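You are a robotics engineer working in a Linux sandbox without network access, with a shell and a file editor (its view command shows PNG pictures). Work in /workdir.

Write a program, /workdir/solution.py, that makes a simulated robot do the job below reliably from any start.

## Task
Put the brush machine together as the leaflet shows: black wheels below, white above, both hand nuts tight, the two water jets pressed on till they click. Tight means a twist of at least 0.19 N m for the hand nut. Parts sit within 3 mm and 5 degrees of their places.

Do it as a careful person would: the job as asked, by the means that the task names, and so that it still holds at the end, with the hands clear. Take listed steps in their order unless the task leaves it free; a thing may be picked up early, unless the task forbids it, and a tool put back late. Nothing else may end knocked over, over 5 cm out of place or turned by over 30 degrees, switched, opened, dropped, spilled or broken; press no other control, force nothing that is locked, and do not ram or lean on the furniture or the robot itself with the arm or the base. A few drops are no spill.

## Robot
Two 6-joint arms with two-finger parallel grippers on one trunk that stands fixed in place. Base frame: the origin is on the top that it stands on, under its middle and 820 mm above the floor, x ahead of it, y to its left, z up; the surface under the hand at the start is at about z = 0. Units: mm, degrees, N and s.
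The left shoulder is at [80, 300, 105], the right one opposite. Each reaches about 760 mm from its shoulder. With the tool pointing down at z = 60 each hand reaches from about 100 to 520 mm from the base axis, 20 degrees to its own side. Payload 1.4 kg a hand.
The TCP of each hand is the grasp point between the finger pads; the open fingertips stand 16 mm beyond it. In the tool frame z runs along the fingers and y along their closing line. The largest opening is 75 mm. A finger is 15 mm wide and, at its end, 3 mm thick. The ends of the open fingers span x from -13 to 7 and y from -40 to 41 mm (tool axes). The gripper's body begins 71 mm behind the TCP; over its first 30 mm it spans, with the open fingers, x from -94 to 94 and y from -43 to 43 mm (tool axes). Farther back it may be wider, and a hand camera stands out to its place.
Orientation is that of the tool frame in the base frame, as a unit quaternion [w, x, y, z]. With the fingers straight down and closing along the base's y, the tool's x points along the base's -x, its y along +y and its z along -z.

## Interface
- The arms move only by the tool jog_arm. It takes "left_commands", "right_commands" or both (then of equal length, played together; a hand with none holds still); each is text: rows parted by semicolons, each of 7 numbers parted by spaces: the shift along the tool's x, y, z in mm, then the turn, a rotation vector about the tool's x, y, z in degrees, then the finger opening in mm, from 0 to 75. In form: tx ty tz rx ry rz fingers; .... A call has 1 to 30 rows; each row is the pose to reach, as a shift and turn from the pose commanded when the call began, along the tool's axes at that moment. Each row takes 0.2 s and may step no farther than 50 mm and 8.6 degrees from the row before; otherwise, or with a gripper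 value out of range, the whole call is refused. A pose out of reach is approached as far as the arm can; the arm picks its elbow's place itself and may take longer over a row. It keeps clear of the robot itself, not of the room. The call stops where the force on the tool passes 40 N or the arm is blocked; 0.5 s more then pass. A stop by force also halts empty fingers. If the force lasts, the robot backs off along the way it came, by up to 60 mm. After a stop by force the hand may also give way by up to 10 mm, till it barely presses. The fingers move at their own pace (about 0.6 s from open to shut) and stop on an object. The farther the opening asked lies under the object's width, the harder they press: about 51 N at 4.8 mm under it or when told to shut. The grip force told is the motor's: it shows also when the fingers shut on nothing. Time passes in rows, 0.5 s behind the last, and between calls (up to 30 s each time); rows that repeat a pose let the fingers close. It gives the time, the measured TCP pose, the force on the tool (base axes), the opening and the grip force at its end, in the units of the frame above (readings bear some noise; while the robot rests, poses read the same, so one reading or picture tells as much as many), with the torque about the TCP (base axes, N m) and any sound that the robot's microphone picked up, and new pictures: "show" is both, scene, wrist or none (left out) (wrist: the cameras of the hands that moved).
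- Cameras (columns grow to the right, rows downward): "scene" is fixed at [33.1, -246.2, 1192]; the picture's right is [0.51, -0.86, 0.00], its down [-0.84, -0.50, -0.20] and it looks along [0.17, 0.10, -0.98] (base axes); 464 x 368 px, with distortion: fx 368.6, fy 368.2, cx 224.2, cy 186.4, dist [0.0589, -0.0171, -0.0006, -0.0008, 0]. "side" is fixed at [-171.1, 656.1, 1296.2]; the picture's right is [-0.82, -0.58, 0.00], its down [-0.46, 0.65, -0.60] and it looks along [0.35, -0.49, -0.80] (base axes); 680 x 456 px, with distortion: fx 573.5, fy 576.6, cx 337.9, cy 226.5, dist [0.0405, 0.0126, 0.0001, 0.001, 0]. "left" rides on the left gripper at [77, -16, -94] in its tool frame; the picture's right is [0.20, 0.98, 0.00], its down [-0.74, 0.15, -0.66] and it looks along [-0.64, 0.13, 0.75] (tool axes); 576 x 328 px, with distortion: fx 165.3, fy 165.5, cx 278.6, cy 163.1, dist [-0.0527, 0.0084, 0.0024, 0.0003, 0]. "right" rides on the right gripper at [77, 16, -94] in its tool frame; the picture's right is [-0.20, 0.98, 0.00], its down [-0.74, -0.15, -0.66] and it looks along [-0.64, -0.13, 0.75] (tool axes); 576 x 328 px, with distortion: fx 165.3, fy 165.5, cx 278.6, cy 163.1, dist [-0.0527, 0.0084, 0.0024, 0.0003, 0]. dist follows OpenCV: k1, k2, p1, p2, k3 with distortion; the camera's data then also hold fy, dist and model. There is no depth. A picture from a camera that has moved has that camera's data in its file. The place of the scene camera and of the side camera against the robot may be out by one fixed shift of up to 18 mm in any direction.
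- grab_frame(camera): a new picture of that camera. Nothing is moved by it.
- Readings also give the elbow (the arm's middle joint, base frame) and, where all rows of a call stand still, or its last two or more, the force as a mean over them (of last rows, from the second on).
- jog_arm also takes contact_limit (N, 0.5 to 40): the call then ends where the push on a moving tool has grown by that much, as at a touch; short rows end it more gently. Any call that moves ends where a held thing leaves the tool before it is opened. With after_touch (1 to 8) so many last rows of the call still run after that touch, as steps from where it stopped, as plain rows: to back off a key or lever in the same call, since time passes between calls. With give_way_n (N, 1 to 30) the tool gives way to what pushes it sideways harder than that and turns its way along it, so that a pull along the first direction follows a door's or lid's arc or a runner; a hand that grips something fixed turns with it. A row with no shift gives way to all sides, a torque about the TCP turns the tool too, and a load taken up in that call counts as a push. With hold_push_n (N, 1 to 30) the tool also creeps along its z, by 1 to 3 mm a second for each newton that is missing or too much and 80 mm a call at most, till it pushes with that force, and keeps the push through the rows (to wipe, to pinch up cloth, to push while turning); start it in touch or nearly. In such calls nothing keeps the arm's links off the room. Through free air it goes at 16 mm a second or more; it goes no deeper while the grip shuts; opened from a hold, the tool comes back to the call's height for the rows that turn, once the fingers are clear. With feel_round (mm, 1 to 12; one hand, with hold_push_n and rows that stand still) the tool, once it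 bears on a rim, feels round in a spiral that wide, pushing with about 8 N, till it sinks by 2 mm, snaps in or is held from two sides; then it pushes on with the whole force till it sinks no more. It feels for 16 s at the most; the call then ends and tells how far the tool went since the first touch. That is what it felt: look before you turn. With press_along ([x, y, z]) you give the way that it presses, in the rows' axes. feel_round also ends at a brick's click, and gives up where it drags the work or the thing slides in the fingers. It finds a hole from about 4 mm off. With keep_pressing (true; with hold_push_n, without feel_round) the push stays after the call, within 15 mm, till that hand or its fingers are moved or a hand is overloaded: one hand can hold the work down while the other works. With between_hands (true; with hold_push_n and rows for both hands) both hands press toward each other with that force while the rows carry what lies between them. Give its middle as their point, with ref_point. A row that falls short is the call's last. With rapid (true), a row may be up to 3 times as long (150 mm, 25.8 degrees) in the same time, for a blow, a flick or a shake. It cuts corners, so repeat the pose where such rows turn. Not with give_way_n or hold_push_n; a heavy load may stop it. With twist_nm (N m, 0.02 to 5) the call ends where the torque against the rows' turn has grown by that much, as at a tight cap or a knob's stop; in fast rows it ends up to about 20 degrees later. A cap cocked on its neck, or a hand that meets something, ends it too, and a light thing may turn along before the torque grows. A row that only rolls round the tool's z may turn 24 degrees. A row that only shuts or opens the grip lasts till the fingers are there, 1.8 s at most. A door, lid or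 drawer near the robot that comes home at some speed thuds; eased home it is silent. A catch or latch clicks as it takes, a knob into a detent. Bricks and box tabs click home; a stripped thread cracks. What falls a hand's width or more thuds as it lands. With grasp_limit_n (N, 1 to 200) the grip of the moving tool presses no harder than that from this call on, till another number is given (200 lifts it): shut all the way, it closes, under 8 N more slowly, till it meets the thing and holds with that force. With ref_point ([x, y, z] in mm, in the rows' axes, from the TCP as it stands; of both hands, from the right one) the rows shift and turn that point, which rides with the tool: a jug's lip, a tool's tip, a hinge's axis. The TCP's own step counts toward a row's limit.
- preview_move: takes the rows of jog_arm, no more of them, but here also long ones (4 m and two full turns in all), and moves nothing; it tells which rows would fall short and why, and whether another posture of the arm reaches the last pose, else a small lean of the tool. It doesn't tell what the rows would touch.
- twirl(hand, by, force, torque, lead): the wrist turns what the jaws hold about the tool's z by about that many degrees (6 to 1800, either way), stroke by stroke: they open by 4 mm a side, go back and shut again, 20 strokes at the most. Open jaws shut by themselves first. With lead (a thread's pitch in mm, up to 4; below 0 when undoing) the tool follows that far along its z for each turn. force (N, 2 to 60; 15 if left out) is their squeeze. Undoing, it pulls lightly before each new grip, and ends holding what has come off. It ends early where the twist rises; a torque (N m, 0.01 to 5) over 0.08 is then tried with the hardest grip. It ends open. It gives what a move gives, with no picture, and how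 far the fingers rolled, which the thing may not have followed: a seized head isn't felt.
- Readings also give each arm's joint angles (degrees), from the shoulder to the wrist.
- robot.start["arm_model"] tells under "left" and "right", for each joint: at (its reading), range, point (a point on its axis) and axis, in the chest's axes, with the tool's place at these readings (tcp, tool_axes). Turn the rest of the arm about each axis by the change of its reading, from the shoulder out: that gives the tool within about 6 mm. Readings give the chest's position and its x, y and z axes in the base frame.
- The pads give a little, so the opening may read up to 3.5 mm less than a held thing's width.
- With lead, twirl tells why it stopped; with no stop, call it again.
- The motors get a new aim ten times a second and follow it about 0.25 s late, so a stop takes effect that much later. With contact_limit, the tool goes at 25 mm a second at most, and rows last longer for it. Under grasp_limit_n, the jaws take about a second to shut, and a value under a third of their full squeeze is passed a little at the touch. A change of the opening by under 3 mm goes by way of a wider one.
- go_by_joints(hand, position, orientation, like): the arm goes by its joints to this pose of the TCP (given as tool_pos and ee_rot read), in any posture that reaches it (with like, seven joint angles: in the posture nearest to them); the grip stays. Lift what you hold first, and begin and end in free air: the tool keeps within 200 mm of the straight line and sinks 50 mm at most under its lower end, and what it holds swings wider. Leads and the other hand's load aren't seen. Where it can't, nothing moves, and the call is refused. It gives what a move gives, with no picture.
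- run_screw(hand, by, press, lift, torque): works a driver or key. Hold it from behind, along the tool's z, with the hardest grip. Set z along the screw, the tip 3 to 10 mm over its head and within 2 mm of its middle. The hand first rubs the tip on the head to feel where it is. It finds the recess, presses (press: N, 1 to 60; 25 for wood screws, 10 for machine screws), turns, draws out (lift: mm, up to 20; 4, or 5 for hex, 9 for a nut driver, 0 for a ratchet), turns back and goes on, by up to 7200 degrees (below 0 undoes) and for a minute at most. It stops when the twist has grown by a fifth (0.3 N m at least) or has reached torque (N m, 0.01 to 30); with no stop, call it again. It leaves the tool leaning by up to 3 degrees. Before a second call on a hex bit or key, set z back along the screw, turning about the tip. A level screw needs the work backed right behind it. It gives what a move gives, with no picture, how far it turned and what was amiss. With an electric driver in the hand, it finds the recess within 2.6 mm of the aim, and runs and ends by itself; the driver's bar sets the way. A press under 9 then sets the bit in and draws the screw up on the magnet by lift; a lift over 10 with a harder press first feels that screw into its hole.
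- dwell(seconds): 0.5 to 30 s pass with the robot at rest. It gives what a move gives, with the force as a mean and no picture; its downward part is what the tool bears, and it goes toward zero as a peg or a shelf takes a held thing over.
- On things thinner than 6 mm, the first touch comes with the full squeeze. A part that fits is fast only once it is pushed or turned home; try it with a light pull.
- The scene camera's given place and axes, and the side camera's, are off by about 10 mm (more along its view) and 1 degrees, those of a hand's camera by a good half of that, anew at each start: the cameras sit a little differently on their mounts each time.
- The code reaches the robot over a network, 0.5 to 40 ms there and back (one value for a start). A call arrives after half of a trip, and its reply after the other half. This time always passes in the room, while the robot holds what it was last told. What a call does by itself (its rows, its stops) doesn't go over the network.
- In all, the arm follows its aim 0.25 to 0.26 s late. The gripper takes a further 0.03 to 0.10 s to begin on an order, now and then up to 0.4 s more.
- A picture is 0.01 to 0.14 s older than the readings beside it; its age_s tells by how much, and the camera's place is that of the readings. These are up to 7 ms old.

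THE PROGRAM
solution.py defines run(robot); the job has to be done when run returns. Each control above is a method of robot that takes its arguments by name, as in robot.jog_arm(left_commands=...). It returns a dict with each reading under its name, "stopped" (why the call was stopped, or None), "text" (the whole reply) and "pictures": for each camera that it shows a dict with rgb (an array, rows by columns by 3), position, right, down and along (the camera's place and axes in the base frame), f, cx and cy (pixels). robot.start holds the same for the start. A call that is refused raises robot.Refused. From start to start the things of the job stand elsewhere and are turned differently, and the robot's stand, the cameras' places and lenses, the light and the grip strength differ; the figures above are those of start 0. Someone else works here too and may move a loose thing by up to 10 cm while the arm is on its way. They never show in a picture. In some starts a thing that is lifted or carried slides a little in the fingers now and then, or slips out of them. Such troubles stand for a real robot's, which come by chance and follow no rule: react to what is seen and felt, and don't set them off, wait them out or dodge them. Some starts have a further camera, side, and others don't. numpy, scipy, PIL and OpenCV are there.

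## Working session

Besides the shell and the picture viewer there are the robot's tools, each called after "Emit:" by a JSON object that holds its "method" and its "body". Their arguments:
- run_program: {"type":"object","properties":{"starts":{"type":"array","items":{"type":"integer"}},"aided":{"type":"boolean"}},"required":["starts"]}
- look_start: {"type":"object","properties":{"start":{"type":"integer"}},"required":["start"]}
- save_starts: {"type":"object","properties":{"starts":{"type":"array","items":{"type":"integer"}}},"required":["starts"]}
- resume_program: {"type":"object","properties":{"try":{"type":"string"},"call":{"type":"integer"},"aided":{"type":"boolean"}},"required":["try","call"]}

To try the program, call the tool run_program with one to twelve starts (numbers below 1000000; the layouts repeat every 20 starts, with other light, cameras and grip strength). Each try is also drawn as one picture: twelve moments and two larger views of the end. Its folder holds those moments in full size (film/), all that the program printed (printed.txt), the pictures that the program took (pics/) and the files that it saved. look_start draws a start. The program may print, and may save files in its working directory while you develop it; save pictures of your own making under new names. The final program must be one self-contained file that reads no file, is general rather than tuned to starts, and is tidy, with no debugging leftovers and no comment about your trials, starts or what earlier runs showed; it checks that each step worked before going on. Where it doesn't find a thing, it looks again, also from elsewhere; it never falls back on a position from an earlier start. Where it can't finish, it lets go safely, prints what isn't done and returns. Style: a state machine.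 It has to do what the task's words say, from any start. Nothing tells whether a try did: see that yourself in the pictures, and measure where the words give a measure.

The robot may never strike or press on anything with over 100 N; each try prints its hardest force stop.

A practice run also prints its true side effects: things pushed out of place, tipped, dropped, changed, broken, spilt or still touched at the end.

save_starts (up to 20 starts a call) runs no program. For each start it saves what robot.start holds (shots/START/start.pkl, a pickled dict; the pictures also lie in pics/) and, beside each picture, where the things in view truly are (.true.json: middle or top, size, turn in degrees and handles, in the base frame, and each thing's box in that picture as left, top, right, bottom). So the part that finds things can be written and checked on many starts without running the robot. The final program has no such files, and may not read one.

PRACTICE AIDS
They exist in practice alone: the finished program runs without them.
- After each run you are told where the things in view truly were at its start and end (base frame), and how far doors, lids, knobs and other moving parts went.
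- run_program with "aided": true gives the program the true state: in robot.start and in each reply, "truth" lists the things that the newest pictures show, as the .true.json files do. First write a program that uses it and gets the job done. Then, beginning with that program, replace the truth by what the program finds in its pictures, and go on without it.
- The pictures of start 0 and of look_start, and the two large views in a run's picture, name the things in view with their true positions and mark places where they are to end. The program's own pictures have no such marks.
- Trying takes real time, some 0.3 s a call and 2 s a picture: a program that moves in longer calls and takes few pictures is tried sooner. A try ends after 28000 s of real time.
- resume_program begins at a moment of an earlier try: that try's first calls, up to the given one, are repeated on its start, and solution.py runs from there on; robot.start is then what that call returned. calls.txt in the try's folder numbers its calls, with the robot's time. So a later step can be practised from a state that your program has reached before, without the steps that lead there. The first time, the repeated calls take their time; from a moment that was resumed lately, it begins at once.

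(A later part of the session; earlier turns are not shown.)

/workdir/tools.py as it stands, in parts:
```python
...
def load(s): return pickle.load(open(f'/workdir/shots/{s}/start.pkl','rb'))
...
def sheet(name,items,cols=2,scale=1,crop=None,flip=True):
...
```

View /workdir/tmp/v.png

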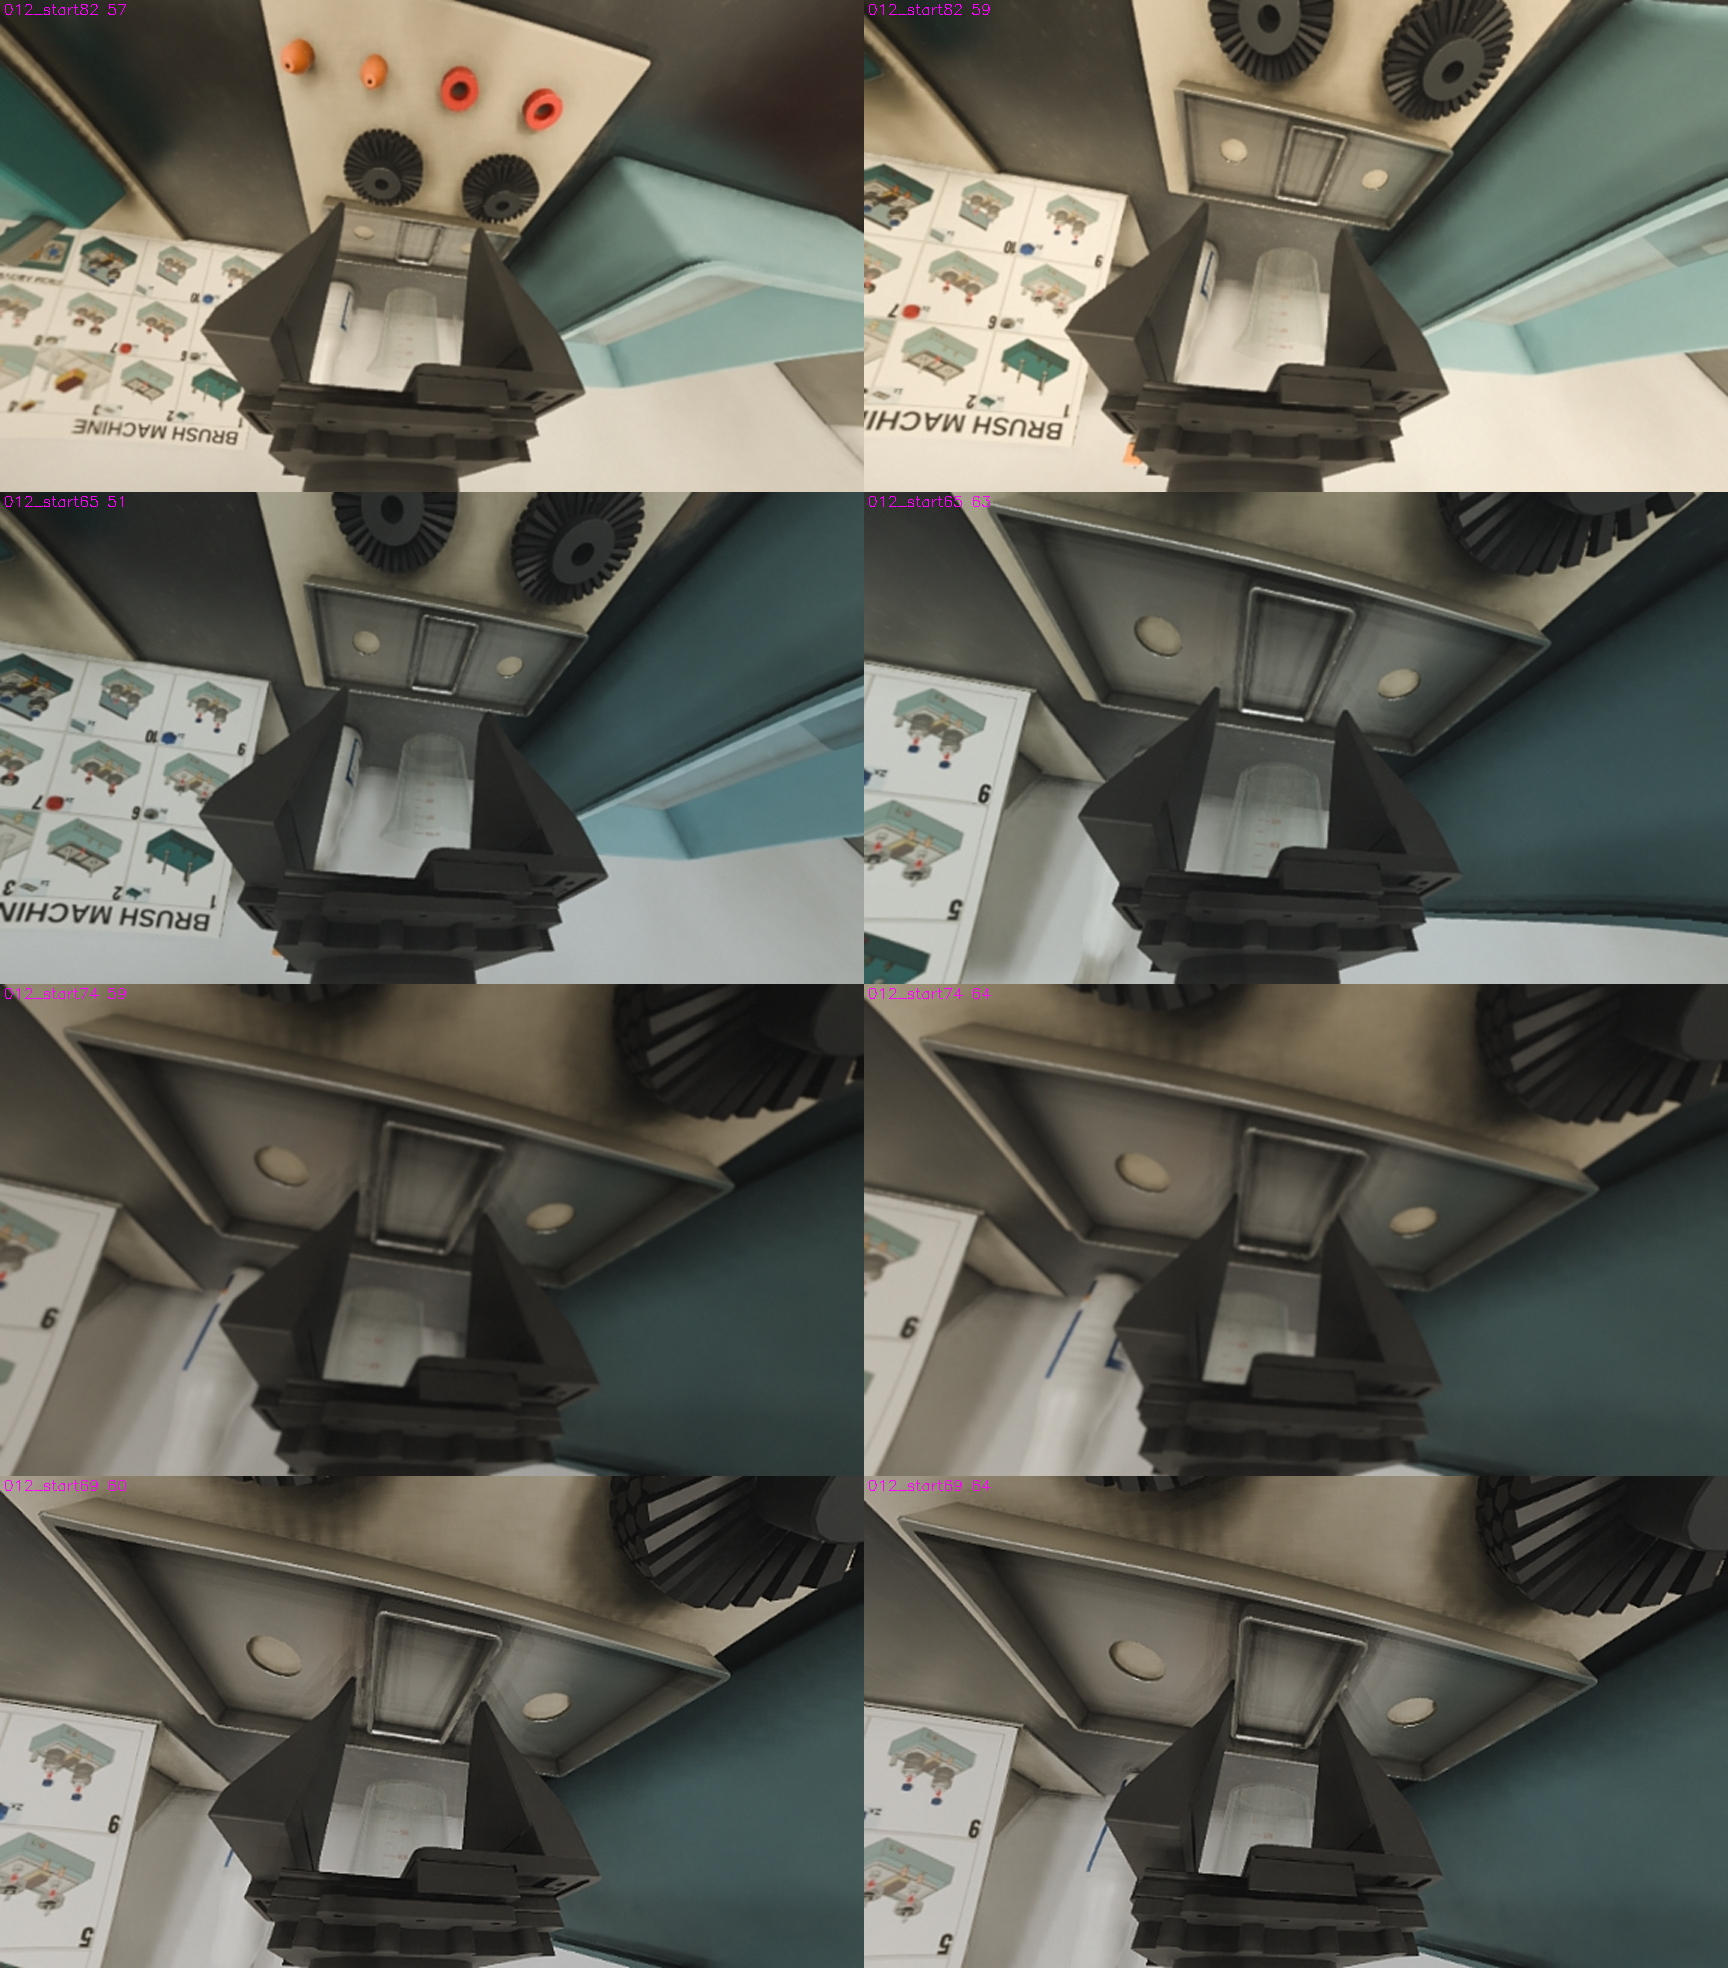

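```bash
cd /workdir; export OMP_NUM_THREADS=1; cat > tub2.py <<'E'
import pickle,numpy as np,cv2
from tools import sheet
np.set_printoptions(precision=0,suppress=True)
D=pickle.load(open('tmp/tub.pkl','rb'))
def get(r,n): return [v for v in D['012_start%d'%r] if v[0]==n][0]
def ray(v,uv):
    K=np.array([[v[3][0],0,v[4][0]],[0,v[3][1],v[4][1]],[0,0,1]])
    x=cv2.undistortPoints(np.array([[uv]],float)/1.5,K,v[5])[0,0]; return v[2][:3,3],v[2][:3,:3]@np.r_[x,1]
def onz(v,uv,z): o,d=ray(v,uv); return o+d*(z-o[2])/d[2]
a=get(82,57); b=get(82,59); c=get(65,63); e=get(65,51)
print('foot',onz(a,(615,157),0),onz(b,(1360-864,255),0),onz(b,(1612-864,8),0))
for z in (110,120,130,140,150,160): print(z,onz(a,(705,261),z),onz(a,(570,328),z),onz(b,(860,172),z),onz(b,(560,330),z),onz(e,(860,680-492),z),onz(e,(585,812-492),z))
for uv in ((1440-864,912-492),(1720-864,925-492)):
    o,d=ray(c,uv); print([o+d*(y-o[1])/d[1] for y in (440,460,480)])
def draw(v,Y,Z):
    im=cv2.resize(v[1],None,fx=1.5,fy=1.5); T=np.linalg.inv(v[2]); K=np.array([[v[3][0],0,v[4][0]],[0,v[3][1],v[4][1]],[0,0,1]])
    P=np.array([(x,Y,Z) for x in range(280,700,20)],float)@T[:3,:3].T+T[:3,3]; P=P[(P[:,2]>20)&(np.abs(P[:,0]/P[:,2])<2)]
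    for p in cv2.projectPoints(P,np.zeros(3),np.zeros(3),K,v[5])[0][:,0]: cv2.circle(im,tuple((p*1.5).astype(int)),2,(255,0,0),-1)
    return im
import sys
if len(sys.argv)>1: sheet('v.png',[(r,draw(v,float(sys.argv[1]),float(sys.argv[2]))) for r in D for v in D[r] if v[2][2,3]>200 and (v[0]==37 or v[2][0,3]<200) or v[0]==63],2,1,flip=False)
E
timeout 100 python3 tub2.py
```

```text
foot [280. 507.   0.] [600. 470.   0.] [282. 501.   0.]
110 [296. 555. 110.] [465. 553. 110.] [326. 541. 110.] [608. 559. 110.] [347. 559. 110.] [587. 569. 110.]
120 [286. 533. 120.] [441. 531. 120.] [324. 520. 120.] [583. 537. 120.] [344. 536. 120.] [564. 545. 120.]
130 [276. 510. 130.] [418. 509. 130.] [322. 499. 130.] [558. 515. 130.] [341. 513. 130.] [541. 521. 130.]
140 [267. 488. 140.] [394. 486. 140.] [320. 479. 140.] [533. 492. 140.] [338. 490. 140.] [519. 497. 140.]
150 [257. 466. 150.] [370. 464. 150.] [318. 458. 150.] [507. 470. 150.] [335. 467. 150.] [496. 474. 150.]
160 [248. 443. 160.] [346. 442. 160.] [316. 437. 160.] [482. 447. 160.] [332. 445. 160.] [473. 450. 160.]
[array([511., 440., 138.]), array([533., 460., 138.]), array([555., 480., 138.])]
[array([413., 440., 138.]), array([420., 460., 138.]), array([427., 480., 138.])]
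```

```bash
cd /workdir; export OMP_NUM_THREADS=1; timeout 100 python3 -c "
from tools import sheet
import glob,cv2,json,numpy as np
it=[]
fs=sorted(glob.glob(f'runs/013_start13/pics/*t.png'),key=lambda f:int(f.split('/')[-1].split('_')[0]))
print([f.split('/')[-1][:-4] for f in fs])
for f in fs[-12:]:
    j=json.load(open(f[:-3]+'json')); print(f,j['position'],j['along'])
    it.append((f.split('/')[-1],cv2.imread(f)[:,:,::-1].copy()))
sheet('v.png',it,3,1)
"; tail -60 runs/013_start13/calls.txt | tr '\n' '|'; ls runs/013_start13/film
```

```text
['000_left', '000_right', '007_right', '009_right', '011_right', '014_right', '022_left', '025_left', '027_left', '029_left', '033_right', '037_left', '042_right', '045_right', '047_right', '050_right', '052_right', '056_left', '059_left', '061_left', '064_left', '068_right', '070_right', '073_right', '080_left', '083_left', '090_left', '094_left', '108_right', '111_right', '116_right', '121_right', '124_right', '140_right', '145_right', '149_right', '156_right', '161_right', '171_right', '182_right', '193_right', '204_right', '215_right', '225_right', '236_right']
runs/013_start13/pics/140_right.png [242.5, -156.4, 142.3] [0.9133, -0.1555, -0.3764]
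runs/013_start13/pics/145_right.png [215.2, -155.9, 170.6] [0.9174, -0.1545, -0.3668]
runs/013_start13/pics/149_right.png [318.3, -343.4, 135.7] [0.8707, -0.1388, -0.4719]
runs/013_start13/pics/156_right.png [296.0, -319.5, 220.1] [0.7, -0.2754, -0.659]
runs/013_start13/pics/161_right.png [371.7, -322.7, 156.5] [0.7592, -0.1466, -0.6341]
runs/013_start13/pics/171_right.png [373.0, -322.9, 157.9] [0.7622, -0.1481, -0.6302]
runs/013_start13/pics/182_right.png [371.0, -322.0, 156.2] [0.7604, -0.1436, -0.6333]
runs/013_start13/pics/193_right.png [373.1, -322.4, 156.8] [0.7627, -0.1488, -0.6294]
runs/013_start13/pics/204_right.png [370.8, -322.6, 158.1] [0.7607, -0.1446, -0.6329]
runs/013_start13/pics/215_right.png [371.4, -322.4, 158.0] [0.7628, -0.145, -0.6302]
runs/013_start13/pics/225_right.png [370.7, -321.7, 155.9] [0.7594, -0.1474, -0.6336]
runs/013_start13/pics/236_right.png [371.6, -323.1, 157.4] [0.7664, -0.1442, -0.6259]
149 311.6 s jog_arm|150 311.7 s grab_frame|151 313.2 s jog_arm|152 314.6 s jog_arm|153 316.3 s jog_arm|154 317.1 s go_by_joints|155 318.1 s jog_arm|156 320.0 s jog_arm|157 321.4 s jog_arm|158 325.1 s jog_arm|159 329.0 s jog_arm|160 329.1 s grab_frame|161 330.6 s jog_arm|162 331.9 s jog_arm|163 333.7 s jog_arm|164 334.5 s go_by_joints|165 335.4 s jog_arm|166 337.4 s jog_arm|167 338.7 s jog_arm|168 342.4 s jog_arm|169 346.6 s jog_arm|170 346.6 s grab_frame|171 348.1 s jog_arm|172 349.5 s jog_arm|173 351.2 s jog_arm|174 352.0 s go_by_joints|175 353.0 s jog_arm|176 354.9 s jog_arm|177 356.3 s jog_arm|178 360.0 s jog_arm|179 363.9 s jog_arm|180 364.0 s grab_frame|181 365.5 s jog_arm|182 366.9 s jog_arm|183 368.6 s jog_arm|184 369.4 s go_by_joints|185 370.4 s jog_arm|186 372.3 s jog_arm|187 373.7 s jog_arm|188 377.4 s jog_arm|189 381.3 s jog_arm|190 381.4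 s grab_frame|191 382.9 s jog_arm|192 384.4 s jog_arm|193 386.2 s jog_arm|194 387.0 s go_by_joints|195 387.9 s jog_arm|196 389.9 s jog_arm|197 391.3 s jog_arm|198 394.7 s jog_arm|199 398.8 s jog_arm|200 398.9 s grab_frame|201 400.4 s jog_arm|202 401.9 s jog_arm|203 403.7 s jog_arm|204 404.5 s go_by_joints|205 405.4 s jog_arm|206 407.4 s jog_arm|207 408.8 s jog_arm|208 411.5 s jog_arm|00_0s.png
01_19s.png
02_48s.png
03_72s.png
04_104s.png
05_131s.png
06_163s.png
07_195s.png
08_246s.png
09_290s.png
10_364s.png
11_412s.png
```

View /workdir/tmp/v.png

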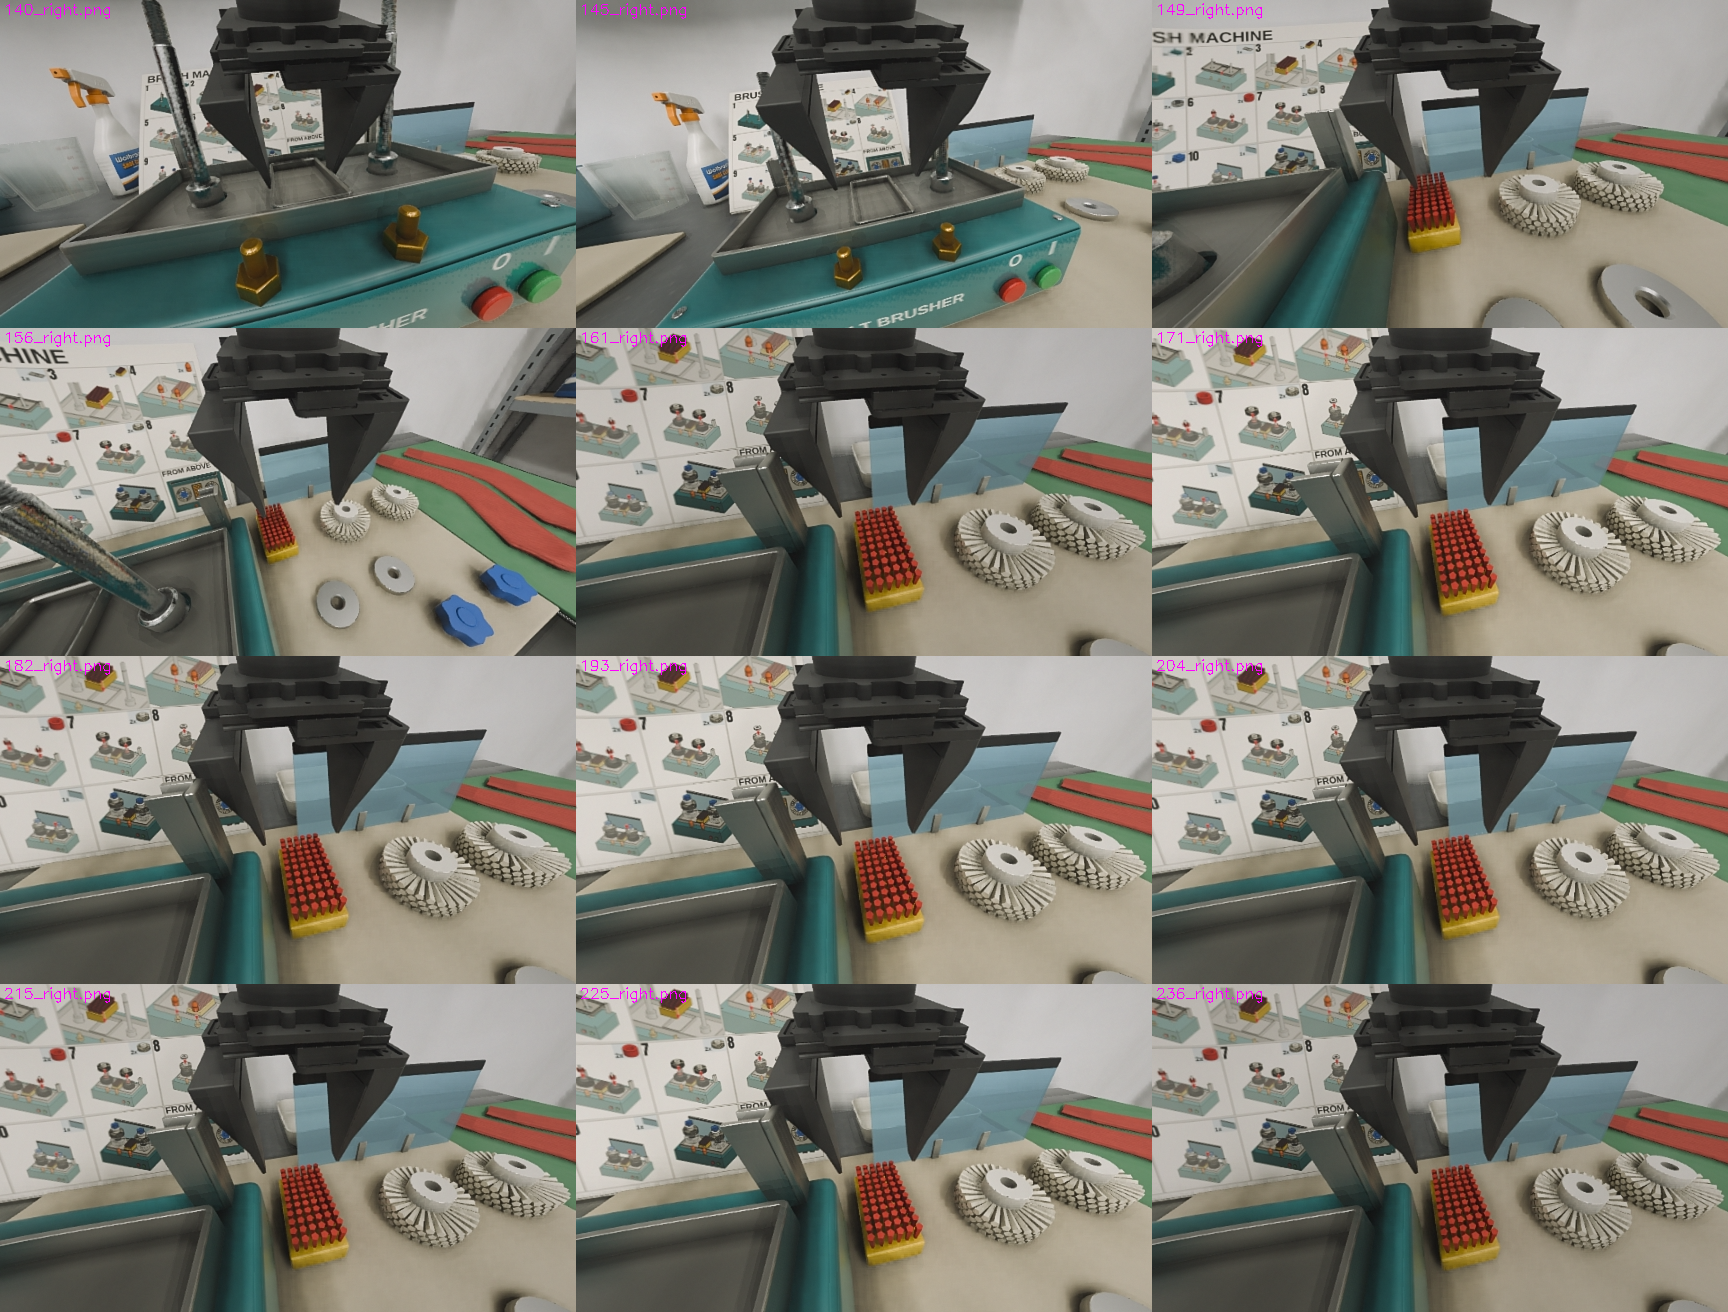

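View /workdir/runs/013_start13/film.png

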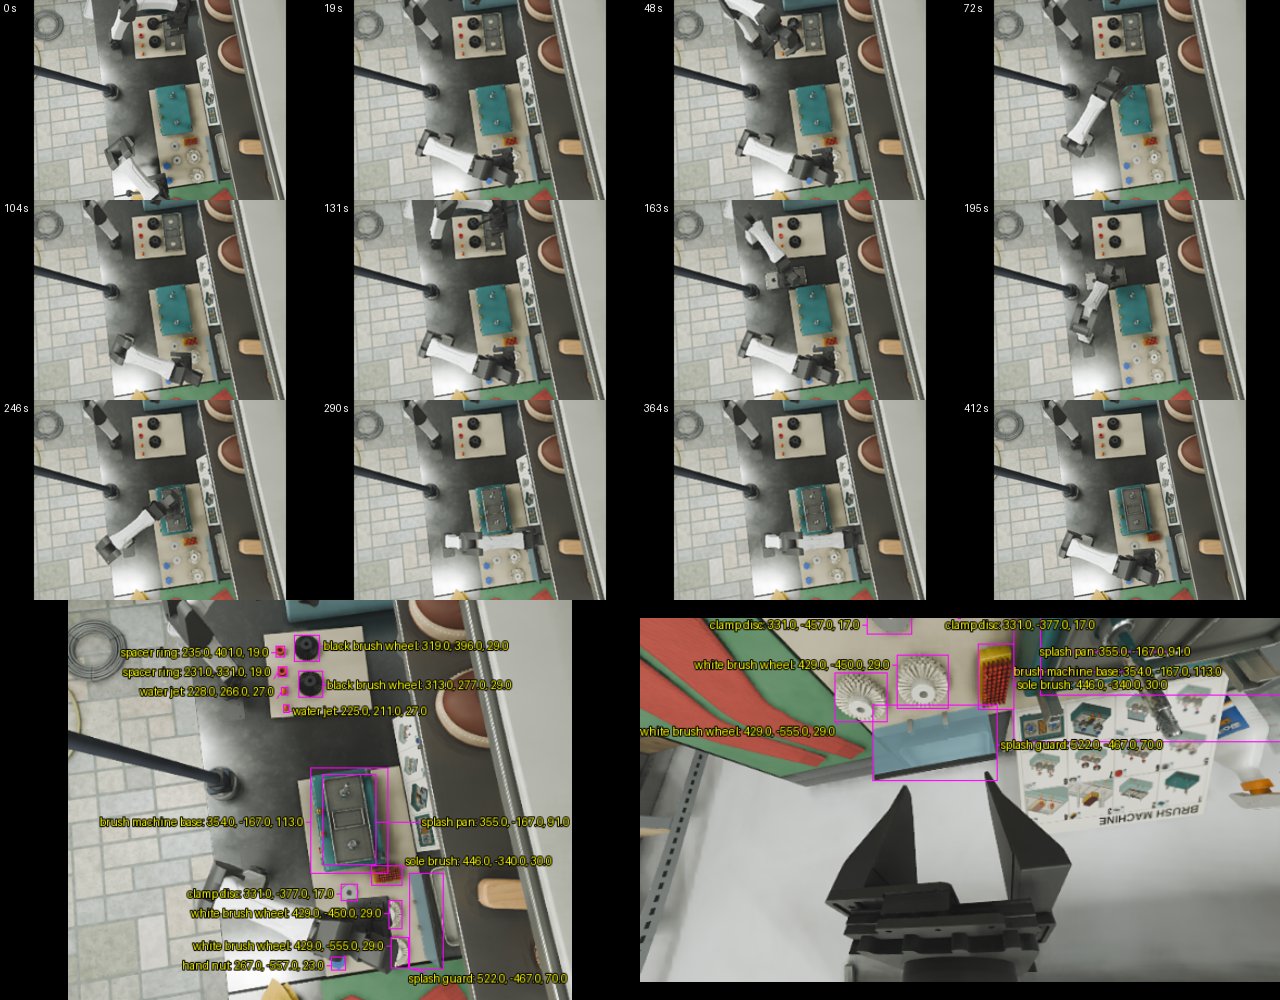

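```bash
cd /workdir; grep -H "not where it was\|not between\|do not get down" runs/0{09,10,11,12,13}*/printed.txt | awk -F: '{print $1, $2, $3}' | sed 's/runs\///; s/\/printed.txt//' | sort | uniq -c | cut -c1-130; ls -d runs/0{09,10,11,12,13}* | wc -l; cat moves.py
```

```text
      1 009_start4 175 348 pick  the water jet is not where it was
      1 009_start4 190 376 pick  the water jet is not where it was
      1 009_start4 300 603 pick  the water jet is not where it was
      1 009_start4 315 629 pick  the water jet is not between the fingers
      1 009_start4 330 655 pick  the water jet is not between the fingers
      1 009_start4 341 677 pick  the water jet is not where it was
      1 009_start4 356 703 pick  the water jet is not between the fingers
      1 009_start4 371 728 pick  the water jet is not between the fingers
      1 009_start4 386 754 pick  the water jet is not between the fingers
      1 009_start4 401 779 pick  the water jet is not between the fingers
      1 009_start4 410 798 pick  the water jet is not where it was
      1 009_start9 414 884 pick  the fingers do not get down to the white wheel
      1 009_start9 491 1053 pick  the clamp disc is not where it was
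      1 010_start20 762 1659 pick  the splash guard is not where it was
      1 010_start21 273 586 pick  the black wheel is not where it was
      1 010_start21 291 634 pick  the black wheel is not where it was
      1 010_start21 309 682 pick  the black wheel is not where it was
      1 010_start23 525 1120 pick  the clamp disc is not where it was
      1 010_start23 698 1498 pick  the hand nut is not where it was
      1 010_start24 223 498 pick  the water jet is not between the fingers
      1 010_start25 268 567 pick  the black wheel is not where it was
      1 010_start28 269 565 pick  the black wheel is not where it was
      1 010_start30 257 546 pick  the black wheel is not where it was
      1 010_start30 270 571 pick  the black wheel is not where it was
      1 010_start41 259 533 pick  the black wheel is not where it was
      1 010_start41 277 580 pick  the black wheel is not where it was
      1 011_start40 322 685 pick  the black wheel is not where it was
      1 011_start42 1004 2088 pick  the fingers do not get down to the splash guard
      1 011_start42 907 1846 pick  the splash guard is not where it was
      1 011_start42 919 1878 pick  the fingers do not get down to the splash guard
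      1 011_start42 937 1929 pick  the fingers do not get down to the splash guard
      1 011_start42 943 1942 pick  the splash guard is not where it was
      1 011_start42 961 1992 pick  the fingers do not get down to the splash guard
      1 011_start42 976 2025 pick  the fingers do not get down to the splash guard
      1 011_start42 990 2054 pick  the fingers do not get down to the splash guard
      1 011_start43 142 287 pick  the water jet is not where it was
      1 011_start43 863 1819 pick  the fingers do not get down to the splash guard
      1 011_start43 876 1847 pick  the fingers do not get down to the splash guard
      1 011_start43 889 1875 pick  the fingers do not get down to the splash guard
      1 011_start43 902 1903 pick  the fingers do not get down to the splash guard
      1 011_start44 57 104 pick  the splash pan is not where it was
      1 011_start45 114 230 pick  the sole brush is not where it was
      1 011_start48 859 1843 pick  the fingers do not get down to the splash guard
      1 011_start48 872 1871 pick  the fingers do not get down to the splash guard
      1 011_start48 885 1899 pick  the fingers do not get down to the splash guard
      1 011_start48 898 1927 pick  the fingers do not get down to the splash guard
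      1 011_start48 911 1954 pick  the fingers do not get down to the splash guard
      1 011_start48 924 1982 pick  the fingers do not get down to the splash guard
      1 011_start48 938 2010 pick  the fingers do not get down to the splash guard
      1 011_start48 950 2034 pick  the fingers do not get down to the splash guard
      1 011_start48 962 2057 pick  the fingers do not get down to the splash guard
      1 011_start49 56 99 pick  the splash pan is not where it was
      1 011_start50 850 1852 pick  the fingers do not get down to the splash guard
      1 011_start50 863 1880 pick  the fingers do not get down to the splash guard
      1 011_start50 876 1907 pick  the fingers do not get down to the splash guard
      1 011_start50 889 1935 pick  the fingers do not get down to the splash guard
      1 011_start61 178 365 pick  the water jet is not where it was
      1 011_start61 882 1842 pick  the fingers do not get down to the splash guard
      1 011_start61 895 1870 pick  the fingers do not get down to the splash guard
      1 011_start61 909 1898 pick  the fingers do not get down to the splash guard
      1 011_start61 922 1925 pick  the fingers do not get down to the splash guard
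      1 011_start61 935 1953 pick  the fingers do not get down to the splash guard
      1 011_start61 948 1981 pick  the fingers do not get down to the splash guard
      1 011_start61 961 2008 pick  the fingers do not get down to the splash guard
      1 011_start61 974 2036 pick  the fingers do not get down to the splash guard
      1 011_start61 987 2063 pick  the fingers do not get down to the splash guard
      1 011_start62 1003 2045 pick  the splash guard is not between the fingers
      1 011_start62 1021 2095 pick  the fingers do not get down to the splash guard
      1 011_start62 1036 2125 pick  the fingers do not get down to the splash guard
      1 011_start62 1051 2160 pick  the fingers do not get down to the splash guard
      1 011_start62 936 1876 pick  the splash guard is not between the fingers
      1 011_start62 949 1909 pick  the splash guard is not between the fingers
      1 011_start62 963 1946 pick  the splash guard is not between the fingers
      1 011_start62 979 1992 pick  the fingers do not get down to the splash guard
      1 011_start62 989 2008 pick  the splash guard is not between the fingers
      1 012_start60 153 321 pick  the water jet is not where it was
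      1 012_start63 77 151 pick  the splash pan is not where it was
      1 012_start68 169 346 pick  the water jet is not where it was
      1 012_start74 177 366 pick  the water jet is not where it was
      1 012_start81 201 432 pick  the black wheel is not where it was
      1 013_start108 pick  the water jet is not where it was
      1 013_start110 pick  the splash pan is not where it was
      8 013_start13 pick  the fingers do not get down to the sole brush
      1 013_start13 pick  the sole brush is not where it was
      1 013_start17 pick  the water jet is not where it was
      1 013_start18 pick  the spacer ring is not where it was
50
import glob,pickle,numpy as np,re,os
for f in sorted(glob.glob('runs/0*')):
    if not os.path.exists(f+'/trace.txt') or not os.path.exists(f+'/log.pkl'): continue
    ns=[(int(l.split()[0]),l.strip()) for l in open(f+'/trace.txt') if 'TROUBLE pick' in l and 'is not where it was' in l and 'guard' not in l]
    if not ns: continue
    D=pickle.load(open(f+'/log.pkl','rb')); L=D['log']; T0=D['start'].get('truth')
    if not T0: continue
    for n,l in ns:
        name=l.split('the ')[1].split(' is')[0].split()
        seen=[t for nm,k,e in L[n-1:n+8] for t in e.get('truth') or [] if all(w in t['name'] for w in name)]
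        old=[t for t in T0 if all(w in t['name'] for w in name)]
        out=set()
        for t in seen:
            o=min(old,key=lambda o:np.linalg.norm(np.subtract(o['centre'],t['centre']))); d=np.subtract(t['centre'],o['centre'])
            if 8<np.linalg.norm(d)<130: out.add('%s -> %s d %.0f dz %.0f dyaw %.0f'%(o['centre'][:2],t['centre'][:2],np.linalg.norm(d[:2]),d[2],t['yaw']-o['yaw']))
        print(f[5:],n,' '.join(name),sorted(out)[:2])
```

```bash
cd /workdir; cat tw.py; timeout 100 python3 tw.py 012 | cut -c1-220; grep -h "tight" runs/013_*/printed.txt | awk '{print $9}' | tr '\n' ' '; for r in 82 65 74; do grep -B1 -A6 "!! .*torque" runs/012_start$r/trace.txt | cut -c1-170 | head -24; done
```

```text
import glob,re,sys,numpy as np
for f in sorted(glob.glob('runs/%s*/trace.txt'%sys.argv[1])):
    cur=[];out=[]
    for l in open(f):
        m=re.search(r' swing (\S+)>(\S+) at (\S+) h (\S+) tw (\S+)',l)
        if m: cur.append([float(x) for x in m.groups()])
        elif '> verify' in l and cur:
            c=np.array(cur); free=c[(abs(c[:,0]-c[:,1])>30)][:-1,4]
            out.append('n%d free med %.2f max %.2f last %s'%(len(free),np.median(free),free.max(),c[-3:,4])); cur=[]
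    print(f[5:-10],' | '.join(out))
012_start60 n18 free med 0.11 max 0.13 last [0.47 0.38 0.95] | n20 free med 0.11 max 0.15 last [0.42 0.44 0.88]
012_start63 n20 free med 0.12 max 0.15 last [0.43 0.43 1.01] | n24 free med 0.11 max 0.17 last [-0.07  0.13  0.62]
012_start64 n18 free med 0.11 max 0.15 last [0.45 0.43 0.97] | n18 free med 0.11 max 0.18 last [0.3  0.29 0.6 ]
012_start65 n23 free med 0.09 max 0.12 last [-0.12  0.25  0.63] | n23 free med 0.08 max 0.14 last [0.39 0.41 0.88]
012_start68 n18 free med 0.10 max 0.16 last [0.51 0.38 1.03] | n23 free med 0.10 max 0.14 last [0.04 0.42 0.91]
012_start69 n23 free med 0.12 max 0.16 last [0.45 0.41 1.04] | n18 free med 0.11 max 0.23 last [0.25 0.41 0.87]
012_start70 
012_start74 n18 free med 0.10 max 0.14 last [0.28 0.33 0.92] | n23 free med 0.10 max 0.13 last [0.35 0.43 0.64]
012_start81 n19 free med 0.08 max 0.12 last [0.42 0.44 0.88] | n20 free med 0.09 max 0.12 last [0.47 0.26 1.15]
012_start82 n24 free med 0.11 max 0.50 last [-0.08  0.21  0.65] | n23 free med 0.10 max 0.16 last [0.4  0.4  0.78]
012_start94 n18 free med 0.10 max 0.12 last [0.12 0.48 0.71] | n24 free med 0.11 max 0.15 last [0.11 0.43 1.01]
1.03 1.05 0.69 0.96 1.14 1.24 0.89 0.88 0.98 0.64 0.86 0.63 1.09 0.77 0.82 1.30 0.97 0.69 651 1391   fingers 0 F[-3.9  1.1 -0.5] w37.7
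652 1399    !! stopped in row 30 (right hand): the torque grew by the amount asked; the commanded pose is now the measured one {}
652 1399   swing 145>40 at 43.8 h 0.3 tw 0.50 F[0.6 0.1 0.3] w37.3 T[354. -91. 205.] y-1.0 t0
654 1402   fingers 55.0 F[2.4 4.3 3.5] w55.1
657 1406   look r macbas:1.00 blawhe:0.85 splpan:0.72 solbru:0.77 cladis:0.92 hannut:0.88 whiwhe:0.91 whiwhe:0.86 | hannut[-2.2 -4.7 -1. ] y-1.2 macbas[-2.8 -5.1 -0.3] y-
658 1407   fingers 0 F[-3.  0.  0.] w33.7
659 1408    !! stopped in row 3 (right hand): the torque grew by the amount asked; the commanded pose is now the measured one {}
659 1408   swing 118>40 at 117.1 h -0.1 tw -0.08 F[-4.5 -0.6 -0.1] w34.0 T[354. -91. 205.] y-1.0 t0
660 1409   swing 117>116 at 117.2 h -0.1 tw 0.21 F[-5.8 -2.8 -0.6] w33.9 T[354. -91. 205.] y-1.0 t0
661 1410   swing 116>114 at 117.1 h -0.1 tw 0.65 F[5.7 0.  5.4] w33.9 T[354. -91. 205.] y-1.0 t0
663 1412   fingers 55.0 F[-1.3 -0.4  1.7] w54.9
665 1416 > verify
666 1416   look r macbas:0.80 blawhe:0.87 splpan:0.66 solbru:0.82 cladis:0.93 cladis:0.95 hannut:0.97 whiwhe:0.96 whiwhe:0.94 | macbas[-2.8 -5.1 -0.3] y-0.4
--
826 1761   fingers 0 F[-3.8  3.6  0.5] w33.9
827 1768    !! stopped in row 26 (right hand): the torque grew by the amount asked; the commanded pose is now the measured one {}
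827 1768   swing 65>-45 at -19.4 h 0.5 tw -0.33 F[1.7 3.6 2.4] w33.9 T[ 354. -241.  205.] y-18.0 t0
828 1770   swing -19>-21 at -19.3 h 0.5 tw 0.05 F[-1.4 -2.7 -0.5] w33.9 T[ 354. -241.  205.] y-18.0 t0
829 1771   swing -21>-22 at -19.4 h 0.5 tw 0.40 F[-0.9 -4.6  0. ] w33.9 T[ 354. -241.  205.] y-19.0 t0
830 1772   swing -22>-24 at -20.5 h 0.5 tw 0.40 F[-1.  -5.5 -0.1] w33.9 T[ 354. -241.  205.] y-20.0 t0
831 1773   swing -24>-25 at -21.8 h 0.5 tw 0.78 F[-2.6 -7.3 -0.6] w33.9 T[ 354. -241.  205.] y-21.0 t0
833 1775   fingers 55.0 F[1.9 1.8 1.8] w54.4
648 1393   fingers 0 F[-4.7  0.1  0.4] w33.8
649 1400    !! stopped in row 23 (right hand): the torque grew by the amount asked; the commanded pose is now the measured one {}
649 1400   swing 90>-20 at 16.7 h -0.3 tw -0.35 F[0.1 2.5 2. ] w33.9 T[354. -91. 205.] y17.0 t0
650 1401   swing 17>15 at 16.8 h -0.3 tw -0.05 F[ 0.1 -1.7  1.1] w33.9 T[354. -91. 205.] y17.0 t0
651 1402   swing 15>14 at 16.3 h -0.3 tw 0.29 F[-1.1 -4.9 -0.3] w33.9 T[354. -91. 205.] y16.0 t0
652 1404   swing 14>12 at 15.2 h -0.3 tw 0.33 F[-1.6 -4.6  0. ] w33.9 T[354. -91. 205.] y15.0 t0
653 1405   swing 12>11 at 13.5 h -0.3 tw 0.33 F[-2.2 -5.6  0.2] w33.9 T[354. -91. 205.] y13.0 t0
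654 1406   swing 11>9 at 12.6 h -0.3 tw 0.38 F[-1.6 -5.8  0.4] w33.9 T[354. -91. 205.] y12.0 t0
--
665 1419   fingers 0 F[-9.2 -0.7  0.1] w36.8
666 1421    !! stopped in row 7 (right hand): the torque grew by the amount asked; the commanded pose is now the measured one {}
666 1421   swing 77>-20 at 63.3 h -0.7 tw -0.12 F[-3.7 -1.  -1. ] w34.0 T[354. -91. 205.] y5.0 t0
667 1422   swing 63>62 at 63.4 h -0.7 tw 0.25 F[-6.7 -2.1 -0.2] w34.2 T[354. -91. 205.] y4.0 t0
668 1423   swing 62>60 at 63.2 h -0.7 tw 0.63 F[ 5.3 -1.3  4.7] w34.2 T[354. -91. 205.] y4.0 t0
670 1425   fingers 55.0 F[-2.7 -0.3 -0.8] w55.1
672 1428 > verify
673 1428   look r macbas:0.99 blawhe:0.92 splpan:0.67 solbru:1.00 whiwhe:0.76 cladis:0.72 hannut:0.93 whiwhe:0.91 | macbas[-1.8 -1.1 -0.4] y0.1
--
833 1774   fingers 0 F[-4.7  2.9 -0.8] w34.0
834 1781    !! stopped in row 24 (right hand): the torque grew by the amount asked; the commanded pose is now the measured one {}
834 1781   swing 65>-45 at -12.9 h 0.3 tw -0.06 F[-0.9 -0.2  0.6] w34.1 T[ 354. -241.  205.] y-13.0 t0
835 1782   swing -13>-14 at -13.0 h 0.3 tw 0.16 F[-2.2 -2.8  0.5] w34.1 T[ 354. -241.  205.] y-13.0 t0
836 1784   swing -14>-16 at -13.8 h 0.3 tw 0.40 F[-4.2 -3.   0.2] w34.1 T[ 354. -241.  205.] y-14.0 t0
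837 1785   swing -16>-17 at -15.5 h 0.3 tw 0.42 F[-3.4 -4.5  0.5] w34.1 T[ 354. -241.  205.] y-15.0 t0
645 1441   fingers 0 F[-5.  -0.6 -0.4] w33.7
646 1444    !! stopped in row 9 (right hand): the torque grew by the amount asked; the commanded pose is now the measured one {}
646 1444   swing 155>35 at 128.4 h 0.2 tw 0.28 F[-1.1 -1.4 -0.7] w33.7 T[354. -91. 205.] y9.0 t0
647 1445   swing 128>127 at 128.3 h 0.2 tw 0.33 F[-6.2 -5.7  0.3] w33.7 T[354. -91. 205.] y9.0 t0
648 1446   swing 127>125 at 128.1 h 0.2 tw 0.92 F[ 5.2 -4.4  4.6] w33.7 T[354. -91. 205.] y9.0 t0
650 1448   fingers 55.0 F[-4.7 -2.  -4.6] w54.7
652 1452 > verify
653 1452   look r macbas:1.00 blawhe:0.95 splpan:0.43 solbru:1.00 whiwhe:0.74 cladis:0.72 cladis:1.00 hannut:1.00 whiwhe:0.80 | macbas[-2.3 -1.1 -0.1] y-0.5
--
815 1819   fingers 0 F[-2.9  0.5  0.6] w34.1
816 1823    !! stopped in row 12 (right hand): the torque grew by the amount asked; the commanded pose is now the measured one {}
816 1823   swing 25>-45 at -11.0 h 0.0 tw -0.02 F[1.3 0.5 0.4] w33.7 T[ 354. -241.  205.] y-12.0 t0
817 1824   swing -11>-13 at -11.2 h 0.0 tw 0.37 F[ 1.2 -3.9  0.2] w33.9 T[ 354. -241.  205.] y-12.0 t0
818 1825   swing -13>-14 at -12.5 h 0.0 tw 0.41 F[-3.2 -5.1  0.3] w33.9 T[ 354. -241.  205.] y-13.0 t0
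819 1826   swing -14>-16 at -13.7 h 0.0 tw 0.41 F[-2.3 -4.9  0.3] w33.9 T[ 354. -241.  205.] y-14.0 t0
820 1827   swing -16>-17 at -15.1 h 0.0 tw 0.41 F[-2.3 -6.4  0.6] w33.9 T[ 354. -241.  205.] y-16.0 t0
821 1828   swing -17>-19 at -17.1 h 0.0 tw 0.42 F[-1.3 -6.1 -0.3] w33.9 T[ 354. -241.  205.] y-17.0 t0
```

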